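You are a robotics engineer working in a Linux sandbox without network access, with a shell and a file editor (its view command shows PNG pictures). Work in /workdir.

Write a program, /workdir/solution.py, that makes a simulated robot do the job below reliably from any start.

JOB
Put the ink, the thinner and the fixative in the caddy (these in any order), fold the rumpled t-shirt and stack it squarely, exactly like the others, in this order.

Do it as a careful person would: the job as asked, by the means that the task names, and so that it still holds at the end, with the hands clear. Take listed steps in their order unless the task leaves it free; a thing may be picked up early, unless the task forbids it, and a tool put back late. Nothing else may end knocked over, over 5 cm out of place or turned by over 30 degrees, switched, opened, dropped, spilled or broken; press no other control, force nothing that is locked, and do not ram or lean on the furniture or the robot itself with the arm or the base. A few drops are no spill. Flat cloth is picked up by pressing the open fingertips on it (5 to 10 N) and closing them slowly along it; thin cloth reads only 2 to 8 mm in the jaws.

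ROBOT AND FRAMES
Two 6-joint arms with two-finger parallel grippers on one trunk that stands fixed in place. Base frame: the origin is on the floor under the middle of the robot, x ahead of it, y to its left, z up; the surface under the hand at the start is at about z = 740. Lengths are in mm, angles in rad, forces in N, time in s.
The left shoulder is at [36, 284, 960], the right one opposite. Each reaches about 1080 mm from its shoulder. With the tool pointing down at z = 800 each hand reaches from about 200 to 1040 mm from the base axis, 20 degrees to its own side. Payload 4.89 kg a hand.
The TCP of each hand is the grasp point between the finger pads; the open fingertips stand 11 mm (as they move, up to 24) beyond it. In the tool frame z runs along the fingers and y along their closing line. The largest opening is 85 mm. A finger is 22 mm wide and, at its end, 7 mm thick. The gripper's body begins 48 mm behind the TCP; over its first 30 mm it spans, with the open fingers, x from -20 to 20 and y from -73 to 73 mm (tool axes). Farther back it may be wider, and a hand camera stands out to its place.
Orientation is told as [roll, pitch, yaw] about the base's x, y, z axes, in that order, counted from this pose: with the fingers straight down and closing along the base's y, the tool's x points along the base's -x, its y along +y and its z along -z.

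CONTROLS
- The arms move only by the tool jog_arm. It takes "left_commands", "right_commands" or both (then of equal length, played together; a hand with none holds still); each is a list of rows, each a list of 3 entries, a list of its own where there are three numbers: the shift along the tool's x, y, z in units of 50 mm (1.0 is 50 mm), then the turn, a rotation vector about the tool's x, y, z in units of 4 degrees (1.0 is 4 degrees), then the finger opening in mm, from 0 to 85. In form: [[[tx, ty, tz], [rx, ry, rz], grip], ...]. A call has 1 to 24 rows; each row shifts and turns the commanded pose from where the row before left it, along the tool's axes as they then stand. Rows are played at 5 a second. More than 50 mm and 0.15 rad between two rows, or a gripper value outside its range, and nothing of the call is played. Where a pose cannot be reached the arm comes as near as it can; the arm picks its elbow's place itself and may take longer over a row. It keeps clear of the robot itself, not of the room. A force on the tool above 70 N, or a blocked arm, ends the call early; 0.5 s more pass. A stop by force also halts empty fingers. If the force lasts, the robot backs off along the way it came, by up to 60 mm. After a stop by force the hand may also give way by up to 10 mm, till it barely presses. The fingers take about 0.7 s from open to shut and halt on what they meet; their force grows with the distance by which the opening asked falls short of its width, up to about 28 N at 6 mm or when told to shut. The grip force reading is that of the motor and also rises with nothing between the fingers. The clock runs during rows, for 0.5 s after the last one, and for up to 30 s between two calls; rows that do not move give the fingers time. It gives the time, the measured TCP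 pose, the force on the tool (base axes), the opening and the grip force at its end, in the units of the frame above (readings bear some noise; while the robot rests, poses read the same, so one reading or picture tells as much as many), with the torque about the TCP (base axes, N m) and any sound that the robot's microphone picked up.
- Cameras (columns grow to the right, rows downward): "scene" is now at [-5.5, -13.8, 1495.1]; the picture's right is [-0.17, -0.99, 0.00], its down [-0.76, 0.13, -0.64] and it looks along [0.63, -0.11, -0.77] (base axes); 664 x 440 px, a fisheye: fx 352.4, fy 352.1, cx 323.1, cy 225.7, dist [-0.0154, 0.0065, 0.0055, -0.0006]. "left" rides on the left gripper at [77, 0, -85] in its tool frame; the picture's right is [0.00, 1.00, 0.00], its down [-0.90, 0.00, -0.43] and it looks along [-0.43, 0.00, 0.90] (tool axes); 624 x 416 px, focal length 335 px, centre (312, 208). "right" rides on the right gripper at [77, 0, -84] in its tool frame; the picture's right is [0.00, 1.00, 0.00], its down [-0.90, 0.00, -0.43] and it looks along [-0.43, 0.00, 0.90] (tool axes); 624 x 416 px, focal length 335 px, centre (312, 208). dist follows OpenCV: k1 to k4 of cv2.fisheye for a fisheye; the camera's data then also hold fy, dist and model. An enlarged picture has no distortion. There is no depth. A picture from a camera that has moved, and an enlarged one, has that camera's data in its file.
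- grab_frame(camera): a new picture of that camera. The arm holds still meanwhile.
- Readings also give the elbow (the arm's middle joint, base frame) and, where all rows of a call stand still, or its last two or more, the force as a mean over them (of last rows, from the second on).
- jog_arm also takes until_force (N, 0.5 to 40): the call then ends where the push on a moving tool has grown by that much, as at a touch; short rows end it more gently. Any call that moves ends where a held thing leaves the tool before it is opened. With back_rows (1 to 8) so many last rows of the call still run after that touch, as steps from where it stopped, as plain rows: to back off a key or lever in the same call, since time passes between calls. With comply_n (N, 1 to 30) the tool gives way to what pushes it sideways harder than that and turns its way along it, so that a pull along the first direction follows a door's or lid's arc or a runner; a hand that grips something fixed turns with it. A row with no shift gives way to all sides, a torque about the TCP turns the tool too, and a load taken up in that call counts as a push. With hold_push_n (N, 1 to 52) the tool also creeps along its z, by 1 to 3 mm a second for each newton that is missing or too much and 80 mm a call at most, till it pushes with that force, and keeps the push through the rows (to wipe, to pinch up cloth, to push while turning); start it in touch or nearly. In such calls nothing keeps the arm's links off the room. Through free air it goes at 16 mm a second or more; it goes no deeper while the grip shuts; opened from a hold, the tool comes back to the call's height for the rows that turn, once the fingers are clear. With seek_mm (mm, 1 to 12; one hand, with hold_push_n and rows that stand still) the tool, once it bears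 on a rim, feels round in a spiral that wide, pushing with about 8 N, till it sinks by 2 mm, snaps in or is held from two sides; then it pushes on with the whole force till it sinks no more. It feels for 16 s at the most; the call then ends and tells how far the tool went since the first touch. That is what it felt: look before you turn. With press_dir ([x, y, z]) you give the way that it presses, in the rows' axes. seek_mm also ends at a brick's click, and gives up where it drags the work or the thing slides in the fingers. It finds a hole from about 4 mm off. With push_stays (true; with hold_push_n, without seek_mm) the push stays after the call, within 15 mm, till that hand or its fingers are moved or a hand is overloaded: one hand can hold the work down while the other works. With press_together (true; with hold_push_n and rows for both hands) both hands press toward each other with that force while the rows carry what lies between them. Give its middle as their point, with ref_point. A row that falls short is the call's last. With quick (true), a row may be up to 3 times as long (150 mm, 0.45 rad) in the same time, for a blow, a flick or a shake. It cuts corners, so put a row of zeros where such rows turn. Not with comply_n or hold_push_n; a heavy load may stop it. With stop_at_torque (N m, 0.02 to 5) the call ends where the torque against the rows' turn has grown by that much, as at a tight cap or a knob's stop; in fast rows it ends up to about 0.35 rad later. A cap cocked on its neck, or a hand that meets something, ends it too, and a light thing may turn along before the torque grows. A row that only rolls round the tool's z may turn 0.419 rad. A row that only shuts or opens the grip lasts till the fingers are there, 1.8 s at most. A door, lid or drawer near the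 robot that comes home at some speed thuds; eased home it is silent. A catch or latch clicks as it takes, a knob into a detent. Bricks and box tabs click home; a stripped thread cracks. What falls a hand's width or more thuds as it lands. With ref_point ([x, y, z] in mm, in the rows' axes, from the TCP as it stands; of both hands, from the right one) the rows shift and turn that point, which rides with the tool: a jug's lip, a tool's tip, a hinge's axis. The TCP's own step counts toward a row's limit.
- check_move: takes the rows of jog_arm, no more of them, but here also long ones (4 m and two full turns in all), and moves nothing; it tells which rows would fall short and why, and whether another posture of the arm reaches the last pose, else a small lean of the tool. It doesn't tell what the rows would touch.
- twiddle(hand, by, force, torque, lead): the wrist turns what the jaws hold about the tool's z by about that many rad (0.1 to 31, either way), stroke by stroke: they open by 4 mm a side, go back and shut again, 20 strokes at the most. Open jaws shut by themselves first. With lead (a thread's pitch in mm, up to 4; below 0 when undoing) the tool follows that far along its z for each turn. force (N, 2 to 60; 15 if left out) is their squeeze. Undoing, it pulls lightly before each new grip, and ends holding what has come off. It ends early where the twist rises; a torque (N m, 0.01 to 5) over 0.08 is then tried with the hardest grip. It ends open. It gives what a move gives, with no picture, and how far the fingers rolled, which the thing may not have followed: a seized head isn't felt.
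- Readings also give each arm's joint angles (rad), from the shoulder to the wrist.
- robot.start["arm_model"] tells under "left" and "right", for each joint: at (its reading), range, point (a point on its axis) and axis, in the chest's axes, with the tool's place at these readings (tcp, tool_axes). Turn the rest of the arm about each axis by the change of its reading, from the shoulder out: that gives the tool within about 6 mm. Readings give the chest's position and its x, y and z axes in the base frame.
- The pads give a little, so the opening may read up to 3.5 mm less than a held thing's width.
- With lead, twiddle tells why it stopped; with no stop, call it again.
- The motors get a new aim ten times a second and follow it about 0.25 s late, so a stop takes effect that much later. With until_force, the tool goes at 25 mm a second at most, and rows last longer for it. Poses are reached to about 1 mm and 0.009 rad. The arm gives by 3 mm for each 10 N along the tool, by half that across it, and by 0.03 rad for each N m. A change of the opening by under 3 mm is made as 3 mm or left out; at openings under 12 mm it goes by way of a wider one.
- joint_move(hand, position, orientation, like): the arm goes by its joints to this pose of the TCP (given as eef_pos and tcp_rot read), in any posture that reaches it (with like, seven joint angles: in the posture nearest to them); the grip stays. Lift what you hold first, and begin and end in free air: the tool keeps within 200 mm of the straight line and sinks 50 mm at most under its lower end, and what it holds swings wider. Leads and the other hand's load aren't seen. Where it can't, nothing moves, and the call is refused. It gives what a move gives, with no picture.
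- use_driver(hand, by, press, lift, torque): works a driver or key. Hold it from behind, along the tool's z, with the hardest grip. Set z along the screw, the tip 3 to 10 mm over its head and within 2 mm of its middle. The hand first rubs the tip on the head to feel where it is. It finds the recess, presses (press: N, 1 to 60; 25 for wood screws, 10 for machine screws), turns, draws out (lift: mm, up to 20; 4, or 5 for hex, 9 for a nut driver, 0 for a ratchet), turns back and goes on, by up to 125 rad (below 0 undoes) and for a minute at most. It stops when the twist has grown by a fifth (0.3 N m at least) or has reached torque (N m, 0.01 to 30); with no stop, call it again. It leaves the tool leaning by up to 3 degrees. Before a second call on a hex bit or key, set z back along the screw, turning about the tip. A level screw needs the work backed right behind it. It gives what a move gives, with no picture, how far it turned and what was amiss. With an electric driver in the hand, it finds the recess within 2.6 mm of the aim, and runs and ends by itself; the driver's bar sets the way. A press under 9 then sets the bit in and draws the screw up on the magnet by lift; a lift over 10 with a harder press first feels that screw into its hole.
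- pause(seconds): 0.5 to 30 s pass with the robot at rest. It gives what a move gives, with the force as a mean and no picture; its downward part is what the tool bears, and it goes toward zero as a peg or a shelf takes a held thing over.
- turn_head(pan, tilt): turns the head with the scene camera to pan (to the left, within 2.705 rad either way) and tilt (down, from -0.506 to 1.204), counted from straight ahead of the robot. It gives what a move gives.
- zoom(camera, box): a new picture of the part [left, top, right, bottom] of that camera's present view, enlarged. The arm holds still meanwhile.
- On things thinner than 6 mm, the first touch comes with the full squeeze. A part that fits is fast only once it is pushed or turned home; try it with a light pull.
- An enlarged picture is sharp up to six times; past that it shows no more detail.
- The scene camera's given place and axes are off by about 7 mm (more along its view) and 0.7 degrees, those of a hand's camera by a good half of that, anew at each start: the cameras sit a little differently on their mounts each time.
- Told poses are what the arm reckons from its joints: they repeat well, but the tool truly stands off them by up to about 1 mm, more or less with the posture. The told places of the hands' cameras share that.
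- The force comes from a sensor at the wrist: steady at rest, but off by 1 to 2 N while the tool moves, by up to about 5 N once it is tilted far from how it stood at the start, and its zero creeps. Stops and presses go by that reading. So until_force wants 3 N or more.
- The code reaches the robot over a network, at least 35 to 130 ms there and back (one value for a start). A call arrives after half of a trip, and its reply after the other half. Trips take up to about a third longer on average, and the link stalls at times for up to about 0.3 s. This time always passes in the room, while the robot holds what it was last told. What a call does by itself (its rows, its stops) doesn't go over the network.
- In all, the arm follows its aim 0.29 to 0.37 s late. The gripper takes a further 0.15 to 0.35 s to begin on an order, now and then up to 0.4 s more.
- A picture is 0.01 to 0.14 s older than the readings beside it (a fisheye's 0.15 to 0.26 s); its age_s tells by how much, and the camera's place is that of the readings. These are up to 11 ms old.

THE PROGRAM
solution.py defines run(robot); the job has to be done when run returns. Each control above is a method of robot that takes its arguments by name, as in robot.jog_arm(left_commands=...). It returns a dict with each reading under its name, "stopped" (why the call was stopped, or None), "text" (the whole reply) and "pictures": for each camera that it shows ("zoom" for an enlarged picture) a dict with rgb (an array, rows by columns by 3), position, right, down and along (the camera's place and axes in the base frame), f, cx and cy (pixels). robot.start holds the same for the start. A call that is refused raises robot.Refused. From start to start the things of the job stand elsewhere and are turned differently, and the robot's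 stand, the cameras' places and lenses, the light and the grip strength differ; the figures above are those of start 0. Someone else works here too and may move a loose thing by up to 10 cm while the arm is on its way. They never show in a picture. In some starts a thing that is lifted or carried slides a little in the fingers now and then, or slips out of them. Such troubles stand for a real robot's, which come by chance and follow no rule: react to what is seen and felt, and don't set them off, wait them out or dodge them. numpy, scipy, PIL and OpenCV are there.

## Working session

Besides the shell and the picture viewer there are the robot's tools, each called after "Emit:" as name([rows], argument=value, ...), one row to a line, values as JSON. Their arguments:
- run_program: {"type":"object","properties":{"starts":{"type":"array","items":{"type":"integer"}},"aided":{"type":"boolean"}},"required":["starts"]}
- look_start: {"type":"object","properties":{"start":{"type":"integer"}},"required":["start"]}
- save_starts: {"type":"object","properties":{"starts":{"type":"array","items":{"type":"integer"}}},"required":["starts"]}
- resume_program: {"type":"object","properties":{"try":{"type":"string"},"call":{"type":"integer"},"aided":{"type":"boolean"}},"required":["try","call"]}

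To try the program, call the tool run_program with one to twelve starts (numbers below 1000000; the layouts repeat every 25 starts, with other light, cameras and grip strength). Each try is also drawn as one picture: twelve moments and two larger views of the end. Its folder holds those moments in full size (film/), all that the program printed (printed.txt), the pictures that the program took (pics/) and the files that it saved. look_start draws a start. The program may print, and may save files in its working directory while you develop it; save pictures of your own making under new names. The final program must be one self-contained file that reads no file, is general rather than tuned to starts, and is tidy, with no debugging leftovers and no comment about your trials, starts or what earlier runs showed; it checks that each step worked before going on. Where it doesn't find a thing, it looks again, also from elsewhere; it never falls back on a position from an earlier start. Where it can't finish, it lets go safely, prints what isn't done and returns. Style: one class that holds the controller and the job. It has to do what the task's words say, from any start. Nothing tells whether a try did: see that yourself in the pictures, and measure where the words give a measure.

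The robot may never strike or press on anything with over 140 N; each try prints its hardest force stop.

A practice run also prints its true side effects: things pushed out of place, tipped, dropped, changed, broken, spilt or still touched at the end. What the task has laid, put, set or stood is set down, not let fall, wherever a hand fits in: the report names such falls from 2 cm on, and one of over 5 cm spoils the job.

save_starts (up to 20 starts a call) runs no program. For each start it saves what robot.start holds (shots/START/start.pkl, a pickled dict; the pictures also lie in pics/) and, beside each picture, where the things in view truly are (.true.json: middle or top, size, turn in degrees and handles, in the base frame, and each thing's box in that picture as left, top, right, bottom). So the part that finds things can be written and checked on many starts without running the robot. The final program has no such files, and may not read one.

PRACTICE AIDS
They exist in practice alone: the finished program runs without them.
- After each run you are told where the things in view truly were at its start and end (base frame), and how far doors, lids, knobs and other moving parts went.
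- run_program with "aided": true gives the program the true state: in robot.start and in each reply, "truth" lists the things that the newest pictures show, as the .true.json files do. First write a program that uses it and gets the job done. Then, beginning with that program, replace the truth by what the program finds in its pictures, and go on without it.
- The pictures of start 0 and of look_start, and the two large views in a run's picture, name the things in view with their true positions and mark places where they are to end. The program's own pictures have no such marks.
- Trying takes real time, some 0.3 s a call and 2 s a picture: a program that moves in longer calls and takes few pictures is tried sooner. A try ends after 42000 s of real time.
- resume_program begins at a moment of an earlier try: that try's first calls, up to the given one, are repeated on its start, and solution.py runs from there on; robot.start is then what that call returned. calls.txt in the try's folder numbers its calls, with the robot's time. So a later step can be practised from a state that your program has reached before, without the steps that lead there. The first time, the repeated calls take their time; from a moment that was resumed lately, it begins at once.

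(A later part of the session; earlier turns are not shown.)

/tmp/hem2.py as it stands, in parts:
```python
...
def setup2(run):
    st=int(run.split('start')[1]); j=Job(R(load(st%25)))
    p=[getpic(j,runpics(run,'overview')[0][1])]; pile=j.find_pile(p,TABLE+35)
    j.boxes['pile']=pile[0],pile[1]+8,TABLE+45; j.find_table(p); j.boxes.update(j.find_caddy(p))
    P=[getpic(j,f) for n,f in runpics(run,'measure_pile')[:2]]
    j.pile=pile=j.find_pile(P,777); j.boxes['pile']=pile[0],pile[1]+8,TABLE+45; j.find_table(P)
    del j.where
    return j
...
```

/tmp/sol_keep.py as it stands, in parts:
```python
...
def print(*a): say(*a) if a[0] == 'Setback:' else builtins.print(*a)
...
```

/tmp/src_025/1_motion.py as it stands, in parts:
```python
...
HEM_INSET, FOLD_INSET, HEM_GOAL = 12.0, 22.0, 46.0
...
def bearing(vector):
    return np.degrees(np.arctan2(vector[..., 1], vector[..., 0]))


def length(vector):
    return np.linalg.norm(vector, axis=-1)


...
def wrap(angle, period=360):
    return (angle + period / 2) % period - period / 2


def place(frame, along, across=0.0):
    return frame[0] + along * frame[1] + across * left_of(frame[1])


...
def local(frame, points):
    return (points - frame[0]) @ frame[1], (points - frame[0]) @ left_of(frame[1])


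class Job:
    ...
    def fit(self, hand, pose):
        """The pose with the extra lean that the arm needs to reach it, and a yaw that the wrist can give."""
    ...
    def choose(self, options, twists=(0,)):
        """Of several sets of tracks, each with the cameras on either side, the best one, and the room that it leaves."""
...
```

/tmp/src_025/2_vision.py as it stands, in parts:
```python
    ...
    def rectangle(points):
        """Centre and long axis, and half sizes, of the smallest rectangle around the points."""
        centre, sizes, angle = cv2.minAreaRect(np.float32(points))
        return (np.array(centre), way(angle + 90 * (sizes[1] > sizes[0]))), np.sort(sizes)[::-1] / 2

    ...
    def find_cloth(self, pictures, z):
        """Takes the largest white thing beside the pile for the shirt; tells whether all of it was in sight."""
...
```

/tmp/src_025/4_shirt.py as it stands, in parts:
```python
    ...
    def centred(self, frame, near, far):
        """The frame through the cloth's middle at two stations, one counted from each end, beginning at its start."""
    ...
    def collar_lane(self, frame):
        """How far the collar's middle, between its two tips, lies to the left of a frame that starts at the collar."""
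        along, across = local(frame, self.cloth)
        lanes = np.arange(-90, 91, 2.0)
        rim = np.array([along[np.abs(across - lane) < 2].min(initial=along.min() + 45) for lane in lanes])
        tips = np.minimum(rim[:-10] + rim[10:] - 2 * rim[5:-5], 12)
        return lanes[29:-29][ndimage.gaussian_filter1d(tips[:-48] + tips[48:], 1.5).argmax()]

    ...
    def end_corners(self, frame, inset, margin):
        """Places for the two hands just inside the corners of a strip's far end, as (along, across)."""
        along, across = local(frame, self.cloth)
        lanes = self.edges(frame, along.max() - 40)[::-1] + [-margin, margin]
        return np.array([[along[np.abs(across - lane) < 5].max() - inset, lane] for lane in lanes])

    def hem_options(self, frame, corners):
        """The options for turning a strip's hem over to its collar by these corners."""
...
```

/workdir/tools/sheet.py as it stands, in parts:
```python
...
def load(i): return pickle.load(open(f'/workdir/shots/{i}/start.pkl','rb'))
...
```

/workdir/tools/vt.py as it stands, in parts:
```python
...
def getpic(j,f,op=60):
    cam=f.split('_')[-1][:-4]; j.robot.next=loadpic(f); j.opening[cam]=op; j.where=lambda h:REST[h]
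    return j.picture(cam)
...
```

```bash
cd /workdir && sed -n 1,177p runs/026_start477/calls.txt | awk '{printf "%s:%s:%s ", $1,$2,substr($4,1,4)}'; echo; cat runs/026_start477/printed.txt; for r in 023_start327 023_start352 024_start377 024_start452 024_start396 024_start421 024_start446 024_start398; do echo == $r; cat runs/$r/printed.txt | head -8; grep -n -E 'fold_hem|draw_closer' runs/$r/log.txt | cut -c1-250 | head -24; done 2>&1 | head -150
```

```text
1:3.0:jog_ 2:4.2:turn 3:4.3:grab 4:7.7:jog_ 5:7.8:grab 6:10.1:jog_ 7:10.2:grab 8:13.3:jog_ 9:14.2:jog_ 10:17.2:jog_ 11:18.8:jog_ 12:20.9:jog_ 13:21.9:jog_ 14:24.8:jog_ 15:26.1:jog_ 16:27.3:jog_ 17:30.1:jog_ 18:31.1:turn 19:31.2:grab 20:34.7:jog_ 21:34.7:grab 22:37.1:jog_ 23:37.2:grab 24:40.3:jog_ 25:41.2:jog_ 26:44.1:jog_ 27:45.9:jog_ 28:48.3:jog_ 29:49.3:jog_ 30:52.1:jog_ 31:53.5:jog_ 32:54.6:jog_ 33:57.7:jog_ 34:58.7:turn 35:58.8:grab 36:61.8:jog_ 37:61.9:grab 38:64.4:jog_ 39:64.5:grab 40:68.0:jog_ 41:69.0:jog_ 42:71.9:jog_ 43:74.2:jog_ 44:76.5:jog_ 45:77.5:jog_ 46:80.3:jog_ 47:81.7:jog_ 48:83.1:jog_ 49:86.3:jog_ 50:87.3:turn 51:87.4:grab 52:90.5:jog_ 53:90.5:grab 54:95.1:jog_ 55:95.2:grab 56:97.7:jog_ 57:97.8:grab 58:106.6:jog_ 59:107.7:turn 60:107.7:grab 61:110.9:jog_ 62:111.0:grab 63:112.4:jog_ 64:112.4:grab 65:114.7:jog_ 66:116.3:jog_ 67:118.4:jog_ 68:119.4:jog_ 69:122.3:jog_ 70:123.8:jog_ 71:125.2:jog_ 72:127.8:jog_ 73:127.8:grab 74:129.2:jog_ 75:129.3:grab 76:131.1:jog_ 77:131.2:grab 78:139.4:jog_ 79:140.4:jog_ 80:142.1:jog_ 81:145.2:jog_ 82:147.2:jog_ 83:150.7:jog_ 84:155.5:jog_ 85:161.2:jog_ 86:162.6:jog_ 87:163.8:jog_ 88:166.7:jog_ 89:168.1:jog_ 90:169.7:jog_ 91:174.7:jog_ 92:174.7:grab 93:176.5:jog_ 94:176.6:grab 95:178.4:jog_ 96:178.5:grab 97:183.4:jog_ 98:185.0:jog_ 99:188.2:jog_ 100:189.1:jog_ 101:192.6:jog_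 102:194.4:jog_ 103:200.1:jog_ 104:202.4:jog_ 105:204.0:jog_ 106:205.9:jog_ 107:206.9:jog_ 108:208.5:jog_ 109:212.2:jog_ 110:212.2:grab 111:214.0:jog_ 112:214.1:grab 113:215.9:jog_ 114:216.0:grab 115:221.1:jog_ 116:223.1:jog_ 117:228.8:jog_ 118:229.8:jog_ 119:233.0:jog_ 120:234.8:jog_ 121:236.1:jog_ 122:239.9:jog_ 123:239.9:grab 124:241.8:jog_ 125:241.8:grab 126:243.7:jog_ 127:243.8:grab 128:247.1:jog_ 129:248.6:jog_ 130:250.4:jog_ 131:251.3:jog_ 132:253.7:jog_ 133:255.3:jog_ 134:256.9:jog_ 135:259.4:jog_ 136:259.5:grab 137:261.3:jog_ 138:261.6:grab 139:263.4:jog_ 140:263.5:grab 141:267.0:jog_ 142:268.5:jog_ 143:270.1:jog_ 144:271.1:jog_ 145:274.6:jog_ 146:276.2:jog_ 147:277.6:jog_ 148:280.5:jog_ 149:280.5:grab 150:282.3:jog_ 151:282.4:grab 152:284.2:jog_ 153:284.3:grab 154:293.0:jog_ 155:294.4:jog_ 156:296.0:jog_ 157:297.9:jog_ 158:300.3:jog_ 159:301.3:jog_ 160:306.4:jog_ 161:308.3:jog_ 162:309.7:jog_ 163:315.3:jog_ 164:315.4:grab 165:317.0:jog_ 166:317.0:grab 167:319.2:jog_ 168:319.2:grab 169:320.8:jog_ 170:320.9:grab 171:324.7:jog_ 172:325.8:turn 173:325.9:grab 174:329.9:jog_ 175:331.5:jog_ 176:333.4:jog_ 177:339.2:jog_ 
== 023_start327
Setback at 337 s: no room for the hands.
Setback at 572 s: the first side is rolled up.
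Setback at 675 s: no room for the hands.
cut
end 900 4534
195:166 t=324.1 r=1771 fold_hem/draw_closer/travel n13  | l [673 160 870   0   0  -9] F[0.3 0.  0.3] w35.6 g0 | r [ 430 -450 1080    0    0   60] F[ 0.3 -0.4  0.5] w49.6 g0   
196:167 t=325.6 r=1776 fold_hem/draw_closer n4  | l [672 160 741   0   0  -9] F[ 1.5 -0.1  2. ] w35.6 g0   
197:168 t=327.1 r=1790 fold_hem/draw_closer n4  | l [672 160 741   0   0  -9] F[-0.3  0.5  7.1] w36.0 g0   
198:169 t=328.5 r=1804 fold_hem/draw_closer n3  | l [643 165 741   0   0  -9] F[2.6 0.3 4.3] w35.6 g0   
199:170 t=329.8 r=1813 fold_hem/draw_closer/look_at_shirt/survey/travel n3  | l [642 165 868   0   0  -9] F[ 1.1 -0.3  0.4] w35.6 g0   
200:171 t=333.3 r=1815 fold_hem/draw_closer/look_at_shirt/survey/travel n13  | l [ 900  347 1081    5    0 -110] F[ 1.   0.2 -0.4] w60.8 g0 | r [ 430 -449 1080    0    0   60] F[ 0.7 -0.1  0.6] w49.6 g0   
201:172 t=333.3 fold_hem/draw_closer/look_at_shirt/survey/picture PIC 38 left {'own_corners': [[1046, 114, 753], [1016, 60, 774], [719, 184, 753], [722, 107, 762]], 'neck': [622, 167, 742], 'top_z': 778, 'lies_open': 0.51, 'centre': [823, 136, 748], 
202:173 t=335.2 r=1817 fold_hem/draw_closer/look_at_shirt/survey/travel n5  | l [ 835  167 1082    0    0 -110] F[1.  0.6 0.2] w60.8 g0 | r [ 430 -450 1079    0    0   60] F[ 0.3 -0.4  0.4] w49.6 g0   
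203:174 t=335.2 fold_hem/draw_closer/look_at_shirt/survey/picture PIC 39 left 
204:175 t=337.4 r=1819 fold_hem/draw_closer/look_at_shirt/survey/travel n5  | l [ 768  -11 1081    3   -1 -110] F[1.2 0.8 0.8] w60.8 g0 | r [ 430 -450 1080    0    0   60] F[0.2 0.  0.2] w49.6 g0   
205:176 t=337.4 fold_hem/draw_closer/look_at_shirt/survey/picture PIC 40 left 
212:!!! SETBACK no room for the hands ['fold_and_stack', 'fold_hem', 'fold_hem', 'grasp', 'best_tracks']
== 023_start352
Setback at 331 s: the collar is off the middle.
Setback at 758 s: no room for the hands.
Setback at 801 s: no room for the hands.
cut
end 903 4314
194:166 t=318.3 r=1624 fold_hem/draw_closer/travel n12  | l [680 228 869   0   0 -19] F[ 0.  -0.6  0.3] w36.0 g0 | r [ 430 -450 1080    0    0   60] F[-0.7 -0.2  0.5] w49.9 g0   
195:167 t=319.8 r=1627 fold_hem/draw_closer n4  | l [680 230 742   0   0 -18] F[-1.9  1.2  5.7] w36.0 g1   
196:168 t=321.3 r=1640 fold_hem/draw_closer n4  | l [680 230 742   0   0 -19] F[-2.3  0.9  8. ] w36.0 g0   
197:169 t=323.1 r=1657 fold_hem/draw_closer n5  | l [624 248 741   0   0 -18] F[ 2.6 -1.4  7.2] w36.0 g1   
198:170 t=324.4 r=1666 fold_hem/draw_closer/look_at_shirt/survey/travel n3  | l [622 248 867   0   0 -18] F[ 0.5 -0.6 -0.6] w36.0 g0   
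199:171 t=327.6 r=1668 fold_hem/draw_closer/look_at_shirt/survey/travel n12  | l [ 864  402 1082    0    0 -107] F[ 0.2 -0.5  0.2] w60.0 g0 | r [ 430 -450 1080    0    0   60] F[-0.5  0.3  0.5] w49.9 g0   
200:172 t=327.6 fold_hem/draw_closer/look_at_shirt/survey/picture PIC 38 left {'own_corners': [[1014, 133, 764], [991, 83, 758], [703, 220, 747], [678, 162, 763]], 'neck': [607, 257, 742], 'top_z': 778, 'lies_open': 0.53, 'centre': [795, 176, 748], '
201:173 t=329.4 r=1670 fold_hem/draw_closer/look_at_shirt/survey/travel n5  | l [ 806  222 1081    0    0 -107] F[0.5 0.  0. ] w60.0 g0 | r [ 429 -451 1080    0    0   60] F[ 0.   0.  -0.3] w49.9 g0   
202:174 t=329.4 fold_hem/draw_closer/look_at_shirt/survey/picture PIC 39 left 
203:175 t=331.3 r=1671 fold_hem/draw_closer/look_at_shirt/survey/travel n5  | l [ 750   40 1082    0    0 -107] F[-0.4 -0.3 -0.3] w60.0 g0 | r [ 430 -450 1080    0    0   60] F[-0.5 -0.2  0.1] w49.9 g0   
204:176 t=331.3 fold_hem/draw_closer/look_at_shirt/survey/picture PIC 40 left 
209:!!! SETBACK the collar is off the middle ['fold_and_stack', 'fold_hem', 'fold_hem', 'draw_closer', 'draw_closer', 'strip_frame', 'demand', 'demand']
452:372 t=745.8 r=3701 fold_hem/draw_closer/travel n11  | l [699 261 868   0   0 -25] F[ 0.7 -1.   0.4] w36.0 g0 | r [ 430 -450 1080    0    0   60] F[-1.   0.7  0.2] w49.6 g0   
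453:373 t=747.3 r=3704 fold_hem/draw_closer n4  | l [699 262 742   0   0 -25] F[-0.2 -0.7  1.3] w36.0 g0   
454:374 t=748.9 r=3711 fold_hem/draw_closer n4  | l [699 261 741   0   0 -25] F[-1.7 -0.4  7.5] w36.0 g0   
455:375 t=750.2 r=3719 fold_hem/draw_closer n3  | l [673 274 742   0   0 -25] F[ 2.3 -1.9  5.5] w36.0 g0   
456:376 t=751.5 r=3726 fold_hem/draw_closer/look_at_shirt/survey/travel n3  | l [671 275 867   0   0 -25] F[ 0.1  0.1 -0.2] w36.0 g0   
457:377 t=754.5 r=3727 fold_hem/draw_closer/look_at_shirt/survey/travel n11  | l [ 900  411 1081    5    0 -106] F[ 0.3 -0.6 -0.5] w60.0 g0 | r [ 430 -450 1080    0    0   60] F[-0.8  0.5  0. ] w49.6 g0   
458:378 t=754.5 fold_hem/draw_closer/look_at_shirt/survey/picture PIC 81 left {'own_corners': [[1042, 126, 747], [1026, 106, 763], [780, 269, 751], [714, 228, 763]], 'neck': [656, 284, 742], 'top_z': 778, 'lies_open': 0.52, 'centre': [839, 192, 749],
459:379 t=756.4 r=3729 fold_hem/draw_closer/look_at_shirt/survey/travel n5  | l [ 848  228 1081    0    0 -106] F[ 0.4 -0.5 -0.1] w60.0 g0 | r [ 430 -450 1080    0    0   60] F[-0.7 -0.1  0.3] w49.6 g0   
460:380 t=756.4 fold_hem/draw_closer/look_at_shirt/survey/picture PIC 82 left 
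461:381 t=758.2 r=3730 fold_hem/draw_closer/look_at_shirt/survey/travel n5  | l [ 795   46 1080    2    0 -106] F[ 0.3 -0.7  0.2] w60.0 g0 | r [ 430 -450 1081    0    0   60] F[-1.1  0.3  0.2] w49.6 g0   
462:382 t=758.2 fold_hem/draw_closer/look_at_shirt/survey/picture PIC 83 left 
469:!!! SETBACK no room for the hands ['fold_and_stack', 'fold_hem', 'fold_hem', 'grasp', 'best_tracks']
== 024_start377
fault 25
cut
end 903 5498
195:166 t=325.4 r=1591 fold_hem/draw_closer/travel n11  | l [688 243 869   0  -1 -23] F[0.8 0.  1.1] w36.5 g0 | r [ 430 -450 1080    0    0   60] F[ 0.1  1.4 -0.6] w49.6 g0   
196:167 t=327.0 r=1595 fold_hem/draw_closer n4  | l [688 245 741   0   0 -23] F[-0.2  0.3  2.1] w36.5 g0   
197:168 t=328.6 r=1612 fold_hem/draw_closer n4  | l [688 245 740   0   0 -23] F[-1.3  0.5  6.2] w36.5 g0   
198:169 t=330.2 r=1633 fold_hem/draw_closer n4  | l [665 282 740   0   0 -23] F[ 1.3 -2.   6.4] w36.5 g0   
199:170 t=331.6 r=1644 fold_hem/draw_closer/look_at_shirt/survey/travel n3  | l [664 283 868   0   0 -23] F[-0.1  0.3  0.6] w36.5 g0   
200:171 t=334.6 r=1646 fold_hem/draw_closer/look_at_shirt/survey/travel n11  | l [ 891  428 1081    3    0 -105] F[0.  0.1 1.4] w60.4 g0 | r [ 430 -450 1080    0    0   60] F[-0.4  1.1 -0.2] w49.6 g0   
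201:172 t=334.6 fold_hem/draw_closer/look_at_shirt/survey/picture PIC 38 left {'own_corners': [[1037, 123, 754], [1011, 95, 762], [757, 269, 757], [735, 211, 755]], 'neck': [648, 286, 742], 'top_z': 774, 'lies_open': 0.55, 'centre': [831, 193, 748], 
202:173 t=336.6 r=1648 fold_hem/draw_closer/look_at_shirt/survey/travel n5  | l [ 843  244 1081    0    0 -105] F[-0.3 -0.1  0.6] w60.4 g0 | r [ 430 -450 1080    0    0   60] F[-0.1  1.2 -0.4] w49.6 g0   
203:174 t=336.6 fold_hem/draw_closer/look_at_shirt/survey/picture PIC 39 left 
204:175 t=338.8 r=1650 fold_hem/draw_closer/look_at_shirt/survey/travel n5  | l [ 793   60 1081    0    0 -105] F[0.5 0.1 0.6] w60.4 g0 | r [ 430 -450 1080    0    0   60] F[ 0.4  1.3 -0.7] w49.6 g0   
205:176 t=338.8 fold_hem/draw_closer/look_at_shirt/survey/picture PIC 40 left 
213:177 t=354.9 r=1673 fold_hem/draw_closer/travel n10  | l [668 278 871   0   0 -26] F[0.  0.6 1.4] w36.5 g0 | r [ 430 -450 1081    0    0   60] F[ 0.3  0.4 -0.2] w49.6 g0   
214:178 t=356.5 r=1679 fold_hem/draw_closer n4  | l [669 278 741   0   0 -26] F[-0.1  0.   2. ] w36.5 g0   
215:179 t=358.1 r=1698 fold_hem/draw_closer n4  | l [669 278 740   0   0 -26] F[-0.7  0.1  5.9] w36.5 g0   
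216:180 t=359.7 r=1721 fold_hem/draw_closer n4  | l [627 284 740   0   0 -26] F[2.3 0.2 7.4] w36.5 g0   
217:181 t=361.1 r=1735 fold_hem/draw_closer/look_at_shirt/survey/travel n3  | l [624 285 867   0   0 -26] F[ 0.3 -0.1  0.5] w36.5 g0   
218:182 t=364.2 r=1737 fold_hem/draw_closer/look_at_shirt/survey/travel n11  | l [ 853  418 1080    0    0 -106] F[-0.5 -0.2  0.9] w60.4 g0 | r [ 430 -450 1079    0    0   60] F[ 0.3  0.7 -0.9] w49.6 g0   
219:183 t=364.2 fold_hem/draw_closer/look_at_shirt/survey/picture PIC 41 left {'own_corners': [[1003, 142, 754], [978, 113, 762], [718, 279, 757], [699, 221, 755]], 'neck': [608, 291, 742], 'top_z': 774, 'lies_open': 0.55, 'centre': [795, 205, 748], 
220:184 t=366.1 r=1738 fold_hem/draw_closer/look_at_shirt/survey/travel n5  | l [ 799  234 1082    0    0 -107] F[0.  0.4 1. ] w60.4 g0 | r [ 430 -451 1080    0    0   60] F[ 0.1  0.4 -0.5] w49.6 g0   
221:185 t=366.1 fold_hem/draw_closer/look_at_shirt/survey/picture PIC 42 left 
222:186 t=368.1 r=1740 fold_hem/draw_closer/look_at_shirt/survey/travel n5  | l [ 745   53 1082    0    0 -107] F[0.4 0.8 0.6] w60.4 g0 | r [ 430 -450 1080    0    0   60] F[ 0.4  0.5 -0.3] w49.6 g0   
223:187 t=368.1 fold_hem/draw_closer/look_at_shirt/survey/picture PIC 43 left 
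231:188 t=375.4 r=1747 fold_hem/grasp/travel n24  | l [952 197 901  14 -20  84] F[-0.5 -0.8  1.6] w36.5 g0 | r [846 -63 899  17  19  56] F[0.9 0.3 0.1] w35.5 g0   
232:189 t=377.9 r=1748 fold_hem/grasp/travel n4  | l [987 221 871  16 -23 116] F[-0.8 -0.6  0.9] w36.5 g0 | r [916   2 868  20  22  56] F[0.1 0.8 0.1] w35.5 g0   
== 024_start452
Setback at 376 s: the packet is not as long as the pile.
fault 22
end 793 5303
195:166 t=317.8 r=1647 fold_hem/draw_closer/travel n11  | l [687 248 869   0   0 -23] F[ 0.  -1.3 -0.1] w36.0 g0 | r [ 430 -450 1080    0    0   60] F[ 0.5 -0.4  0.5] w50.1 g0   
196:167 t=319.4 r=1651 fold_hem/draw_closer n4  | l [686 248 742   0   0 -23] F[-0.3 -1.4  0.6] w36.0 g0   
197:168 t=320.9 r=1673 fold_hem/draw_closer n4  | l [686 248 740   0   0 -23] F[-1.5 -0.4  6.8] w36.0 g2   
198:169 t=322.5 r=1693 fold_hem/draw_closer n4  | l [653 276 740   0   0 -23] F[ 2.2 -2.4  6.6] w36.0 g1   
199:170 t=323.8 r=1703 fold_hem/draw_closer/look_at_shirt/survey/travel n3  | l [651 277 868   0   0 -23] F[ 0.  -0.8 -0.9] w36.0 g0   
200:171 t=326.9 r=1705 fold_hem/draw_closer/look_at_shirt/survey/travel n11  | l [ 883  420 1081    2    0 -106] F[-0.1 -1.4 -0.6] w60.1 g0 | r [ 430 -450 1080    0    0   60] F[ 0.1 -0.5  0.2] w50.1 g0   
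201:172 t=326.9 fold_hem/draw_closer/look_at_shirt/survey/picture PIC 38 left {'own_corners': [[1010, 109, 755], [990, 93, 753], [751, 259, 756], [716, 220, 768]], 'neck': [637, 287, 742], 'top_z': 781, 'lies_open': 0.52, 'centre': [821, 195, 749], '
202:173 t=328.9 r=1709 fold_hem/draw_closer/look_at_shirt/survey/travel n5  | l [ 830  236 1081    0    0 -106] F[ 0.7 -0.3 -0.6] w60.1 g0 | r [ 430 -450 1080    0    0   60] F[-0.1 -0.9  0.6] w50.1 g0   
203:174 t=328.9 fold_hem/draw_closer/look_at_shirt/survey/picture PIC 39 left 
204:175 t=330.8 r=1712 fold_hem/draw_closer/look_at_shirt/survey/travel n5  | l [ 779   54 1082    0    0 -106] F[-0.2 -0.4 -0.4] w60.1 g0 | r [ 430 -450 1080    0    0   60] F[ 0.2 -0.4  0.5] w50.1 g0   
205:176 t=330.8 fold_hem/draw_closer/look_at_shirt/survey/picture PIC 40 left 
214:177 t=338.9 r=1721 fold_hem/grasp/travel n16  | l [989 211 870  23 -23 -51] F[ 0.8 -0.7  0.1] w36.0 g0 | r [923 -12 873  23  23  54] F[ 1.8 -0.5 -0.1] w36.0 g0   
215:178 t=341.4 r=1742 fold_hem/grasp/pinch n4  | l [1047  154  757   23  -23  -50] F[ 0.5 -1.2  0.1] w36.0 g0 | r [983  48 757  23  23  54] F[ 1.7 -0.9  0.2] w36.0 g0   
216:179 t=343.4 r=1772 fold_hem/grasp/pinch n6  | l [1052  150  750   23  -23  -50] F[ 0.2 -0.2  5.5] w36.0 g0 | r [987  51 753  23  23  54] F[ 0.9 -2.4  5.7] w36.4 g0   
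217:180 t=349.1 r=1891 fold_hem/grasp/pinch n1  | l [1054  148  749   23  -23  -51] F[-1.2 -0.5  8.1] w4.0 g15 | r [988  53 752  23  23  55] F[ 0.7 -0.5  7.2] w0.0 g0   
218:181 t=350.2 r=1916 fold_hem/grasp/pinch n1  | l [1053  148  756   24  -23  -50] F[ 0.6 -1.3  0.2] w4.0 g14 | r [988  53 758  25  24  54] F[ 1.7 -0.9 -0.6] w0.0 g0   
220:182 t=351.7 r=1943 fold_hem/grasp/pinch n1  | r [989  53 758  25  24  54] F[ 2.2 -0.8 -0.5] w36.0 g0   
221:183 t=352.8 r=1965 fold_hem/grasp/pinch n2  | r [977  50 758  23  23  55] F[ 1.9 -0.3  0. ] w36.0 g0   
222:184 t=354.8 r=2005 fold_hem/grasp/pinch n6  | r [982  55 752  23  23  55] F[ 0.5 -2.1  6.1] w36.0 g1   
223:185 t=360.5 r=2125 fold_hem/grasp/pinch n1  | r [983  56 751  23  23  54] F[-0.6 -1.8  7. ] w4.8 g5   
224:186 t=362.1 r=2160 fold_hem/grasp/pinch n1  | r [983  55 758  24  23  55] F[ 1.6 -0.7 -0.2] w3.2 g45   
226:187 t=367.2 r=2274 fold_hem/carry n21  | l [687 325 776  23 -35 -43] F[ 1.9 -1.2 -0.5] w4.0 g14 | r [639 211 777  40   5  72] F[ 2.  -1.   0.5] w3.2 g45   
227:188 t=368.9 r=2307 fold_hem/let_go n1  | l [687 325 776  23 -35 -43] F[ 1.8 -1.1 -0.5] w50.1 g0 | r [639 211 777  40   5  72] F[ 1.7 -1.4  0.8] w50.4 g0   
228:189 t=370.2 r=2328 fold_hem/let_go n3  | l [640 396 871  23 -35 -43] F[ 1.  -1.2 -0.5] w50.1 g0 | r [561 201 869  40   5  72] F[ 1.4 -1.5  0.5] w50.4 g0   
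== 024_start396
fault 16
end 400 2597
180:153 t=302.0 r=1581 fold_hem/draw_closer/travel n14  | l [643 118 870   0   0  -9] F[-0.2  0.3 -0.3] w35.6 g0 | r [ 430 -450 1081    0    0   60] F[ 0.1  0.2 -0.2] w49.9 g0   
181:154 t=303.5 r=1587 fold_hem/draw_closer n4  | l [642 118 741   0   0  -9] F[-0.2 -0.3 -0.1] w35.6 g0   
182:155 t=305.1 r=1605 fold_hem/draw_closer n4  | l [642 118 740   0   0  -9] F[-2.1  0.5  6.8] w36.0 g1   
183:156 t=306.6 r=1624 fold_hem/draw_closer n4  | l [599 125 740   1   0  -9] F[ 2.4 -0.9  5. ] w36.0 g0   
184:157 t=308.1 r=1635 fold_hem/draw_closer/look_at_shirt/survey/travel n3  | l [598 125 867   0   0  -9] F[-0.7 -0.3 -0.5] w35.6 g0   
185:158 t=311.6 r=1637 fold_hem/draw_closer/look_at_shirt/survey/travel n14  | l [ 872  297 1081    1    0 -115] F[-0.9  0.1 -0.5] w60.1 g0 | r [ 430 -450 1081    0    0   60] F[ 0.3 -0.2  0.3] w49.9 g0   
186:159 t=311.6 fold_hem/draw_closer/look_at_shirt/survey/picture PIC 35 left {'own_corners': [[996, 70, 747], [992, 34, 753], [683, 156, 756], [681, 64, 754]], 'neck': [575, 121, 742], 'top_z': 775, 'lies_open': 0.52, 'centre': [778, 92, 748], 'size
187:160 t=313.5 r=1639 fold_hem/draw_closer/look_at_shirt/survey/travel n5  | l [ 793  125 1081    0    0 -114] F[ 0.2  0.3 -0.5] w59.5 g0 | r [ 430 -450 1079    0    0   60] F[ 0.  -0.2  0.7] w49.9 g0   
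188:161 t=313.5 fold_hem/draw_closer/look_at_shirt/survey/picture PIC 36 left 
189:162 t=315.3 r=1641 fold_hem/draw_closer/look_at_shirt/survey/travel n5  | l [ 714  -47 1081    0    0 -114] F[-0.1  0.2 -0.6] w59.5 g0 | r [ 430 -450 1079    0    0   60] F[0.4 0.  0.4] w49.9 g0   
190:163 t=315.3 fold_hem/draw_closer/look_at_shirt/survey/picture PIC 37 left 
199:164 t=322.6 r=1648 fold_hem/grasp/travel n15  | l [976 179 871  13 -25 -73] F[ 0.5 -0.8 -1.2] w35.6 g0 | r [941 -65 870  15  25  67] F[-0.4 -0.2  1.8] w36.0 g0   
200:165 t=325.0 r=1665 fold_hem/grasp/pinch n4  | l [1008  124  756   13  -24  -73] F[ 0.3 -1.2 -1.3] w35.6 g0 | r [980  -4 757  15  24  67] F[-0.3 -0.4  2.4] w36.0 g0   
201:166 t=326.9 r=1691 fold_hem/grasp/pinch n6  | l [1011  119  749   13  -24  -73] F[-0.7  1.6  7.4] w36.0 g1 | r [981  -2 752  15  25  67] F[-0.6 -0.3  2.5] w36.3 g0   
202:167 t=329.4 r=1739 fold_hem/grasp/pinch n1  | l [1011  117  748   13  -24  -73] F[-2.2 -0.3  6.4] w3.1 g29 | r [983   1 750  16  25  67] F[-0.6 -1.2  6.7] w3.7 g29   
203:168 t=330.4 r=1759 fold_hem/grasp/pinch n1  | l [1011  117  754   15  -24  -73] F[ 0.4 -1.1 -1.9] w2.8 g29 | r [983   1 759  16  25  67] F[-0.7  0.1  1.6] w3.7 g29   
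205:169 t=335.1 r=1856 fold_hem/carry n20  | l [ 624  185  773   15  -25 -128] F[ 0.6 -1.7 -1.2] w2.8 g28 | r [607  57 772  21  19  92] F[-0.4 -0.5  2.1] w3.7 g29   
206:170 t=336.7 r=1884 fold_hem/let_go n1  | l [ 624  185  773   15  -25 -128] F[ 0.7 -1.3 -1.2] w50.5 g0 | r [607  57 772  21  19  92] F[-0.1 -0.6  1.9] w49.9 g0   
207:171 t=338.0 r=1907 fold_hem/let_go n3  | l [ 596  232  870   15  -25 -128] F[ 0.5 -1.1 -1.1] w50.5 g0 | r [568  22 869  21  19  92] F[-0.1 -0.3  1.7] w49.9 g0   
208:172 t=341.1 r=1919 fold_hem/look_at_shirt/survey/travel n12  | l [ 715  175 1081    0    0 -117] F[-0.1  0.1 -0.6] w60.5 g0 | r [ 429 -449 1082    0    0   60] F[0.5 0.5 0. ] w49.9 g0   
209:173 t=341.1 fold_hem/look_at_shirt/survey/picture PIC 38 left {'own_corners': [[597, 160, 752], [585, 91, 745], [701, 159, 754], [697, 67, 751]], 'neck': [593, 124, 742], 'top_z': 779, 'lies_open': 0.27, 'centre': [702, 109, 754], 'size': None, '
210:174 t=342.8 r=1921 fold_hem/look_at_shirt/survey/travel n4  | l [ 650   42 1081    0    0 -116] F[ 0.6  0.1 -1.4] w60.5 g0 | r [ 430 -451 1081    0    0   60] F[0.4 0.5 0. ] w49.9 g0   
211:175 t=342.8 fold_hem/look_at_shirt/survey/picture PIC 39 left 
== 024_start421
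fault 13
end 405 2660
195:166 t=306.2 r=1584 fold_hem/draw_closer/travel n14  | l [658  93 870   0   0 -10] F[0.3 0.2 0.2] w36.4 g0 | r [ 429 -450 1080    0    0   60] F[-0.6 -0.6  0.1] w49.9 g0   
196:167 t=307.6 r=1588 fold_hem/draw_closer n4  | l [657  95 741   0   0  -9] F[0.3 0.5 2. ] w36.4 g0   
197:168 t=309.1 r=1603 fold_hem/draw_closer n4  | l [657  95 740   0   0  -9] F[-1.2  1.1  5.5] w36.4 g0   
198:169 t=310.5 r=1623 fold_hem/draw_closer n4  | l [614 102 740   0   0  -9] F[2.8 0.1 6.3] w36.9 g1   
199:170 t=311.7 r=1637 fold_hem/draw_closer/look_at_shirt/survey/travel n3  | l [613 102 867   0   0  -9] F[-0.2  0.3 -0.4] w36.4 g0   
200:171 t=315.2 r=1639 fold_hem/draw_closer/look_at_shirt/survey/travel n14  | l [ 888  275 1080    5    0 -115] F[-0.8  1.1  0. ] w60.3 g0 | r [ 429 -450 1080    0    0   60] F[-0.3 -0.4 -0.5] w49.9 g0   
201:172 t=315.2 fold_hem/draw_closer/look_at_shirt/survey/picture PIC 38 left {'own_corners': [[1010, 21, 747], [1000, 13, 753], [697, 120, 754], [679, 33, 766]], 'neck': [598, 109, 742], 'top_z': 775, 'lies_open': 0.5, 'centre': [795, 68, 748], 'siz
202:173 t=316.9 r=1641 fold_hem/draw_closer/look_at_shirt/survey/travel n5  | l [ 809  103 1080    0    0 -115] F[0.7 0.4 0. ] w60.3 g0 | r [ 430 -451 1081    0    0   60] F[-0.5 -0.4 -0.1] w49.9 g0   
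203:174 t=316.9 fold_hem/draw_closer/look_at_shirt/survey/picture PIC 39 left 
204:175 t=318.6 r=1642 fold_hem/draw_closer/look_at_shirt/survey/travel n5  | l [ 726  -70 1081    1   -1 -115] F[ 0.1  0.9 -0.5] w60.3 g0 | r [ 430 -450 1080    0    0   60] F[ 0.5 -0.4 -0.5] w49.9 g0   
205:176 t=318.6 fold_hem/draw_closer/look_at_shirt/survey/picture PIC 40 left 
214:177 t=324.9 r=1649 fold_hem/grasp/travel n15  | l [975 154 873  19 -26 -64] F[-1.5 -0.5  1.5] w36.4 g0 | r [950 -89 870  15  24  67] F[-0.6 -0.9 -0.4] w35.9 g0   
215:178 t=326.4 r=1655 fold_hem/grasp/pinch n4  | l [1021   90  755   19  -26  -63] F[-0.8 -0.7  1.1] w36.4 g0 | r [993 -30 756  16  25  67] F[ 0.  -0.2 -0.8] w35.9 g0   
216:179 t=328.2 r=1680 fold_hem/grasp/pinch n6  | l [1023   87  749   19  -26  -63] F[-2.6  1.2  5.9] w36.4 g1 | r [997 -25 748  16  25  67] F[-1.1 -2.3  4.7] w36.4 g0   
217:180 t=330.6 r=1721 fold_hem/grasp/pinch n1  | l [1024   85  749   19  -26  -63] F[-2.3 -1.7  7.3] w3.9 g30 | r [998 -24 747  16  25  67] F[-1.  -0.3  6.5] w3.1 g22   
218:181 t=331.4 r=1737 fold_hem/grasp/pinch n1  | l [1023   85  757   20  -26  -63] F[-1.  -1.   0.8] w3.6 g30 | r [998 -24 753  18  25  67] F[-0.3 -0.7 -1. ] w3.1 g22   
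220:182 t=336.1 r=1831 fold_hem/carry n20  | l [ 636  157  768   -3  -22 -138] F[-0.3 -2.   1.2] w3.6 g30 | r [618  34 769   3  22  92] F[-0.8  0.5 -0.8] w3.1 g22   
```

```bash
cd /workdir && cat tools/dev.py; cat tools/build.sh; cat tools/hems.py
```

```text
# ---- development wrapper (logging only)
import inspect, time, traceback, builtins
np.set_printoptions(suppress=True, precision=1, linewidth=250)
LOG = open("log.txt", "w"); T0 = time.time(); CLOCK_CAP, REAL_CAP, ONLY = 900, 8000, None
def say(*a): builtins.print(*a, file=LOG, flush=True)
class Cut(BaseException): pass
SKIP = {"move", "play", "call", "run", "<module>", "fingers", "fold_and_stack", "stow_bottles", "<dictcomp>", "<genexpr>", "wrapped", "f"}
def stack():
    f = inspect.currentframe(); names = []
    while f:
        if f.f_code.co_filename == stack.__code__.co_filename and f.f_code.co_name not in SKIP | {"stack"} - ({"stack"} if "self" in f.f_locals else set()): names.append(f.f_code.co_name)
        f = f.f_back
    names = names[::-1]
    return "/".join(n for i, n in enumerate(names) if i == 0 or names[i - 1] != n)
class Proxy:
    def __init__(s, robot): s.r, s.start, s.Refused, s.n, s.job, s.clock, s.last, s.npic = robot, robot.start, robot.Refused, 0, None, 0, None, 0
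    def __getattr__(s, name):
        def call(**k):
            if s.clock > CLOCK_CAP or time.time() - T0 > REAL_CAP: raise Cut()
            s.n += 1
            try: r = getattr(s.r, name)(**k)
            except s.Refused as e: say(s.n, "REFUSED", name, e); raise
            s.clock = r.get("clock", s.clock)
            if "left_eef_pos" in r and name == "jog_arm":
                keep, s.job.state = s.job.state, r; t = ""
                for h in SIDE:
                    if h + "_commands" in k:
                        t += " | %s %s F%s w%.1f g%.0f" % (h[0], s.job.where(h)[:6].round().astype(int), np.round(r[h + "_contact_force"], 1), r[h + "_gripper_width"], r[h + "_grasp_force"])
                gap = s.job.clearance({h: s.job.where(h) for h in SIDE}); s.job.state = keep
                rows = len(next(v for key, v in k.items() if key.endswith("commands")))
                say(s.n, "t=%.1f r=%d" % (s.clock, time.time() - T0), stack(), "n%d" % rows, t, "gap%d" % gap if gap < 60 else "", "STOP " + r["stopped"] if r.get("stopped") else "", "SOUND " + str(r["sound"]) if r.get("sound") else "", *[l for l in r["text"].split("\n") if "out of reach" in l])
            elif r.get("pictures"):
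                s.npic += 1
                o = [o for o in r.get("truth") or [] if o["name"].startswith("painted")]
                d = {key: o[0].get(key) for key in ("own_corners", "neck", "top_z", "lies_open", "centre", "size", "yaw")} if o else None
                if ONLY: say("   truth", [(o["name"], np.round(o["centre"]), o.get("yaw"), o.get("size")) for o in r.get("truth") or [] if o["name"] in BOTTLE_HUES and "centre" in o])
                say(s.n, "t=%.1f" % s.clock, stack(), "PIC", s.npic, k.get("camera"), str(d).replace(".0", "") if d and d != s.last else ""); s.last = d or s.last; s.shirt = o[0] if o else getattr(s, "__dict__").get("shirt")
            return r
        return call
class Dev(Job):
    def fine(s, tag, frame, a0, a1, z, marks=()):
        a, b = np.arange(a0, a1, 1.0), np.arange(-140, 140, 1.0)
        Q = place(frame, a[:, None, None], b[None, :, None]); Q = np.dstack([Q, np.full(Q.shape[:2], z)]); im = np.zeros(Q.shape, np.float32); best = np.full(Q.shape[:2], 1e9)
        for p in s.seen:
            c, r, _ = s.project(p, Q); ok = cv2.remap(p["free"], c, r, cv2.INTER_NEAREST) > 0; d = np.where(ok, length(Q[..., :2] - p["position"][:2]), 1e9); t = d < best
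            im[t] = cv2.remap(np.float32(p["rgb"]), c, r, cv2.INTER_CUBIC)[t]; best = np.minimum(best, d)
        im = np.ascontiguousarray(np.uint8(np.clip(im * 215 / np.percentile(im, 95), 0, 255)))
        for m in marks: u, v = local(frame, m); cv2.circle(im, (int(v + 140), int(u - a0)), 3, (255, 0, 0), -1)
        if tag.startswith("stack"): cv2.rectangle(im, (int(140 - 94.5), int(-114.5 - a0)), (int(140 + 94.5), int(114.5 - a0)), (0, 255, 0))
        im = np.ascontiguousarray(im[::-1, ::-1]); top = (s.robot.__dict__.get("shirt") or {}).get("top_z")
        cv2.putText(im, "%s top %s" % (tag, top), (3, im.shape[0] - 5), 0, .45, (255, 255, 0)); cv2.imwrite("f%03d_%s.png" % (s.robot.n, tag), im[:, :, ::-1])
    def peek(s, tag):
        ims = [s.robot.grab_frame(camera=h)["pictures"][h]["rgb"] for h in SIDE]
        cv2.imwrite("p%03d_%s.png" % (s.robot.n, tag), np.hstack(ims)[:, :, ::-1])
    def survey(s, *a, **k): s.seen = Job.survey(s, *a, **k); return s.seen
    phase = None
    def fold_hem(s, frame):
        s.fine("strip", frame, -25, 480, TABLE + 10); s.phase = "hem"
        s.goals = ()
        try: r = Job.fold_hem(s, frame)
        finally: s.phase = None; s.fine("packet", frame, -40, 280, TABLE + 20, s.goals)
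        say("   packet", np.ptp(local(r, s.cloth)[0]), [s.edges(r, a) for a in (40, 110, 180)]); return r
    def draw_closer(s, frame, shift):
        r = frame
        try: r = Job.draw_closer(s, frame, shift)
        finally: s.fine("slid", r, -25, 480, TABLE + 10); say("   drawn", shift, frame, r)
        return r
    def stack(s, frame):
        s.phase = "stack"
        try: Job.stack(s, frame)
        finally: s.phase = None
    def pinch(s, poses, opening, press):
        Job.pinch(s, poses, opening, press); say("   widths", s.phase, {h: s.width(h) for h in poses})
        if s.phase: pass
    def let_go(s, hands, opening=32):
        if s.phase == "hem": s.goals = [s.where(h)[:2] for h in SIDE]
        if not s.phase: return Job.let_go(s, hands, opening)
        Job.let_go(s, hands, opening)
    def stack_fault(s):
        r = Job.stack_fault(s); s.fine("stack", s.pile[0], -160, 160, 800); builtins.print("fault", round(r)); return r
    def demand(s, errors, limit, complaint): say("   demand", complaint, round(float(np.abs(errors).max())), limit); Job.demand(s, errors, limit, complaint)
    def best_tracks(s, options, *a):
        t, room = s.choose(options, *a); say("   room", round(room), {h: (t[h][0].round(), t[h][-1].round()) for h in t})
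        if room < 3: raise RuntimeError("no room for the hands")
        return t
    def recover(s, e):
        say("!!! SETBACK", e, [f.name for f in traceback.extract_tb(e.__traceback__)]); s.phase = None; return Job.recover(s, e)
for _name in ("fold_place", "flat_frame", "pull_taut", "end_corners", "collar_lane", "collar_offset"):
    def _w(name):
        def wrapped(s, *a, **k):
            r = getattr(Job, name)(s, *a, **k); say("   " + name, str(r).replace("array", "").replace("np.float64", "").replace("np.float32", "").replace(", dtype=float32", "").replace("\n", ""))
            return r
        return wrapped
    setattr(Dev, _name, _w(_name))
CADDIES = [[640, -65], [572, -72], [726, -193], [619, -222], [572, -100], [518, 150], [610, -57], [802, -431], [659, -94], [611, -167], [700, -126], [590, 128], [664, -178], [639, -10], [680, -58], [708, -143], [711, -240], [652, -103], [584, -51], [695, -239], [670, -234], [666, -289], [568, -85], [615, -313], [589, -155]]
def run(robot):
    c = [o["centre"][:2] for o in robot.start.get("truth") or [] if o["name"] == "caddy"]
    if c: say("layout", int(np.argmin(length(np.array(CADDIES) - c[0]))))
    p = Proxy(robot); j = p.job = Dev(p)
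    try: getattr(j, ONLY)() if ONLY else j.run()
    except Cut: print("cut"); say("CUT")
    except Exception: say(traceback.format_exc()); print(traceback.format_exc()[-300:])
    print("end", round(p.clock), round(time.time() - T0)); LOG.close()
cd /workdir; { cat src/1_motion.py; for f in src/2_vision.py src/3_bottles.py src/4_shirt.py; do echo; cat $f; done; [ "$1" = dev ] && cat tools/dev.py; } > solution.py
[ -n "$2" ] && sed -i "s/CLOCK_CAP, REAL_CAP, ONLY = .*/CLOCK_CAP, REAL_CAP, ONLY = $2/" solution.py
python3 -m py_compile solution.py && wc -l solution.py; rm -rf __pycache__
"""hems.py OUT runs: strip before / packet after the hem fold / final stack"""
import sys; exec(open('/workdir/tools/nolog.py').read())
out=sys.argv[1]; ims=[]
def fine(j,P,fr,z,a0,a1,s=1.0):
    a,b=np.arange(a1,a0,-s),np.arange(130,-130,-s)
    Q=place(fr,a[:,None,None],b[None,:,None]); Q=np.dstack([Q,np.full(Q.shape[:2],z)]); im=np.zeros(Q.shape,np.float32); best=np.full(Q.shape[:2],1e9)
    for p in P:
        c,r,_=j.project(p,Q); ok=cv2.remap(p['free'],c,r,cv2.INTER_NEAREST)>0; d=np.where(ok,length(Q[...,:2].mean((0,1))-p['position'][:2]),1e9); t=d<best; im[t]=cv2.remap(np.float32(p['rgb']),c,r,cv2.INTER_CUBIC)[t]; best=np.minimum(best,d)
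    im=im/np.percentile(im,95); return u8(np.clip(im,0,2)**1.6*225)
for run in sys.argv[2:]:
    j,G,k=setup2(run); fp=j.fold_place()
    G=[h for g in G for h in ([dict(g,f=g['f'][:-2]),dict(g,f=g['f'][-2:])] if len(g['f'])>3 else [g])]
    i=[i for i,g in enumerate(G) if i>k+3 and g['kind']=='wide' and len(g['f'])==2 and G[i+1]['kind']=='scene'][0]-1
    A,B=([getpic(j,f) for f in G[q]['f']] for q in (i-1,i)); j.find_cloth(A,750); fr=j.centred(fp,90,50); fr=place(fr,0,j.collar_lane(fr)/2),fr[1]
    starts,end=j.end_corners(fr,28,20); a=fine(j,A,fr,750,-35,455); b=fine(j,B,fr,758,-35,245)
    def grasp(options,twists,*x,**kw):
        t,room=j.choose(options,twists); print(run,'end %.0f room %.0f'%(end,room),*[(h[0],np.round(local(fr,t[h][0][:2])).tolist(),np.round(local(fr,t[h][-1][:2])).tolist(),'lean',[np.round(local((0*fr[0],fr[1]),j.fit(h,t[h][q])[3:5])).tolist() for q in (0,-1)],'yaw',round(wrap(t[h][0][5]-bearing(fr[1])))) for h in t],flush=True)
        for h in t:
            u,v=local(fr,t[h][0][:2]); cv2.circle(a,(int(130-v),int(455-u)),3,(255,0,0),-1)
            u,v=local(fr,t[h][-1][:2]); cv2.circle(b,(int(130-v),int(245-u)),3,(255,0,0),-1)
        raise StopIteration
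    j.grasp=grasp
    try: j.fold_hem(fr)
    except StopIteration: pass
    im=np.vstack([a,b]); cv2.putText(im,run[-3:],(3,14),0,.5,(255,255,0)); ims.append(im)
sheet(out,ims,6)
```

```bash
cd /workdir && cat > tools/hemplan.py <<'EOF'
"""hemplan.py runs: the hem fold's plan as the program would make it from the stored pictures, and where the hem's corners landed"""
import sys; A_=sys.argv; __name__='x'; exec(open('/workdir/tools/packs.py').read())
def split(G): return [h for g in G for h in ([dict(g,f=g['f'][:-2]),dict(g,f=g['f'][-2:])] if len(g['f'])>3 else [g])]
def stages(run):
    j,G,k=setup2(run); G=split(G); fr=j.pile[0]; near=lambda g:length(np.array(json.load(open(g['f'][1][:-4]+'.json'))['position'][:2])-fr[0])<120
    for i,g in enumerate(G):
        if i>k+2 and g['kind']=='wide' and len(g['f'])==2 and near(g) and i+1<len(G) and G[i+1]['kind']=='scene' and G[i-1]['kind']=='wide':
            S,P=([getpic(j,f) for f in G[q]['f']] for q in (i-2,i-1))
            j.find_cloth(S,750); (c,ax),h=j.rectangle(j.cloth); strip=j.cloth; j.find_cloth(P,756); ax=ax if (c-j.cloth_centre)@ax>0 else -ax
            j.find_cloth(S,750); f=j.centred((c,ax),90,50); f=place(f,0,j.collar_lane(f)/2),f[1]
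            yield j,S,P,f
if len(A_)>1:
  for run in A_[1:]:
    for j,S,P,f in stages(run):
        c=j.end_corners(f,HEM_INSET,20); t,room=j.choose(j.hem_options(f,c),(0,)); txt=''
        for h in t:
            a,b=j.fit(h,t[h][0]),j.fit(h,t[h][-1]); L=lambda p:np.round(local((0*f[0],f[1]),p[3:5])).astype(int).tolist()
            txt+=' | %s at %s lean %s>%s twist %d>%d'%(h[0],np.round(local(f,a[:2])).astype(int).tolist(),L(a),L(b),wrap(a[5]-bearing(f[1])-90,180),wrap(a[5]-bearing(f[1])-90,180)+b[5]-a[5])
        j.find_cloth(P,756); al,ac=local(f,j.cloth)
        ends=[(int(al[np.abs(ac-l)<10].min()),int(al[np.abs(ac-l)<10].max())) for l in (68,0,-68)]
        print(run,'room %d'%room,txt,'| left,mid,right',ends,flush=True)
EOF
(python3 tools/hemplan.py $(cd runs; ls -d 026_* | head -6) > /tmp/h1.txt 2>&1 & python3 tools/hemplan.py $(cd runs; ls -d 026_* | tail -6) 024_start377 024_start452 024_start396 024_start421 024_start446 024_start398 > /tmp/h2.txt 2>&1; wait); cat /tmp/h1.txt /tmp/h2.txt
```

```text
026_start475 room 53  | l at [424, 66] lean [1, -22]>[17, -22] twist 2>-1 | r at [431, -66] lean [-1, 22]>[19, 22] twist 2>-1 | left,mid,right [(23, 234), (21, 235), (13, 234)]
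026_start476 room 53  | l at [422, 69] lean [1, -22]>[18, -22] twist 1>-1 | r at [427, -66] lean [-1, 22]>[18, 22] twist 1>-1 | left,mid,right [(15, 222), (20, 226), (3, 223)]
026_start477 room 39  | l at [431, 68] lean [29, 0]>[0, -22] twist 80>80 | r at [433, -73] lean [0, 22]>[0, 22] twist 0>13 | left,mid,right [(-4, 196), (1, 207), (-6, 207)]
026_start478 room 40  | l at [428, 78] lean [0, -22]>[18, -22] twist 0>0 | r at [425, -71] lean [0, 22]>[18, 22] twist 0>0 | left,mid,right [(15, 226), (26, 225), (11, 223)]
026_start479 room 53  | l at [430, 55] lean [0, -22]>[18, -22] twist 0>0 | r at [431, -66] lean [0, 22]>[18, 22] twist 0>0 | left,mid,right [(10, 225), (17, 228), (12, 227)]
026_start480 room 40  | l at [427, 73] lean [-1, -22]>[0, -22] twist -1>0 | r at [423, -58] lean [4, 28]>[0, 22] twist -1>0 | left,mid,right [(0, 219), (12, 222), (10, 222)]
026_start481 room 49  | l at [426, 68] lean [0, -22]>[18, -22] twist 0>0 | r at [424, -63] lean [0, 22]>[18, 22] twist 0>0 | left,mid,right [(-6, 217), (13, 220), (8, 221)]
026_start482 room 53  | l at [430, 66] lean [1, -22]>[35, -22] twist 0>0 | r at [429, -66] lean [0, 22]>[35, 22] twist 0>0 | left,mid,right [(23, 232), (21, 236), (14, 233)]
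026_start483 room 53  | l at [437, 68] lean [0, -22]>[18, -22] twist 0>0 | r at [435, -65] lean [0, 22]>[18, 22] twist 0>0 | left,mid,right [(1, 232), (26, 236), (18, 234)]
026_start484 room 53  | l at [424, 69] lean [1, -22]>[18, -22] twist 1>0 | r at [429, -64] lean [-1, 22]>[18, 22] twist 1>0 | left,mid,right [(11, 225), (21, 227), (9, 225)]
026_start485 room 51  | l at [423, 73] lean [2, -22]>[-1, -22] twist 4>-2 | r at [434, -64] lean [-2, 22]>[1, 22] twist 4>-2 | left,mid,right [(13, 223), (21, 228), (11, 228)]
026_start486 room 45  | l at [428, 53] lean [-1, -22]>[0, -22] twist -1>0 | r at [425, -67] lean [4, 25]>[0, 22] twist -1>0 | left,mid,right [(9, 220), (11, 220), (3, 219)]
024_start377 room 31  | l at [443, 65] lean [24, -13]>[36, -22] twist 51>-53 | r at [435, -59] lean [8, 29]>[34, 22] twist -8>6 | left,mid,right [(23, 238), (23, 242), (20, 241)]
024_start377 room 38  | l at [423, 77] lean [30, -16]>[34, -30] twist 51>-51 | r at [428, -53] lean [3, 36]>[36, 30] twist 1>-1 | left,mid,right [(14, 232), (18, 235), (27, 233)]
024_start452 room 29  | l at [429, 67] lean [31, -10]>[37, -22] twist 65>79 | r at [406, -66] lean [12, 30]>[33, 22] twist -14>9 | left,mid,right [(-22, 207), (3, 213), (-4, 214)]
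024_start396 room 31  | l at [433, 63] lean [17, -22]>[19, -22] twist 26>-28 | r at [426, -66] lean [11, 27]>[17, 22] twist -13>11 | left,mid,right [(15, 233), (21, 234), (10, 231)]
024_start421 room 31  | l at [435, 58] lean [23, -22]>[1, -22] twist 36>-38 | r at [428, -66] lean [12, 27]>[-1, 22] twist -13>11 | left,mid,right [(-1, 224), (13, 225), (0, 224)]
024_start446 room 31  | l at [446, 67] lean [17, -23]>[0, -22] twist 27>-29 | r at [441, -62] lean [15, 28]>[0, 22] twist -22>20 | left,mid,right [(20, 240), (29, 241), (19, 238)]
024_start398 room 39  | l at [420, 57] lean [15, -23]>[18, -22] twist 23>-24 | r at [418, -65] lean [4, 23]>[18, 22] twist -1>0 | left,mid,right [(25, 222), (19, 226), (14, 224)]
```

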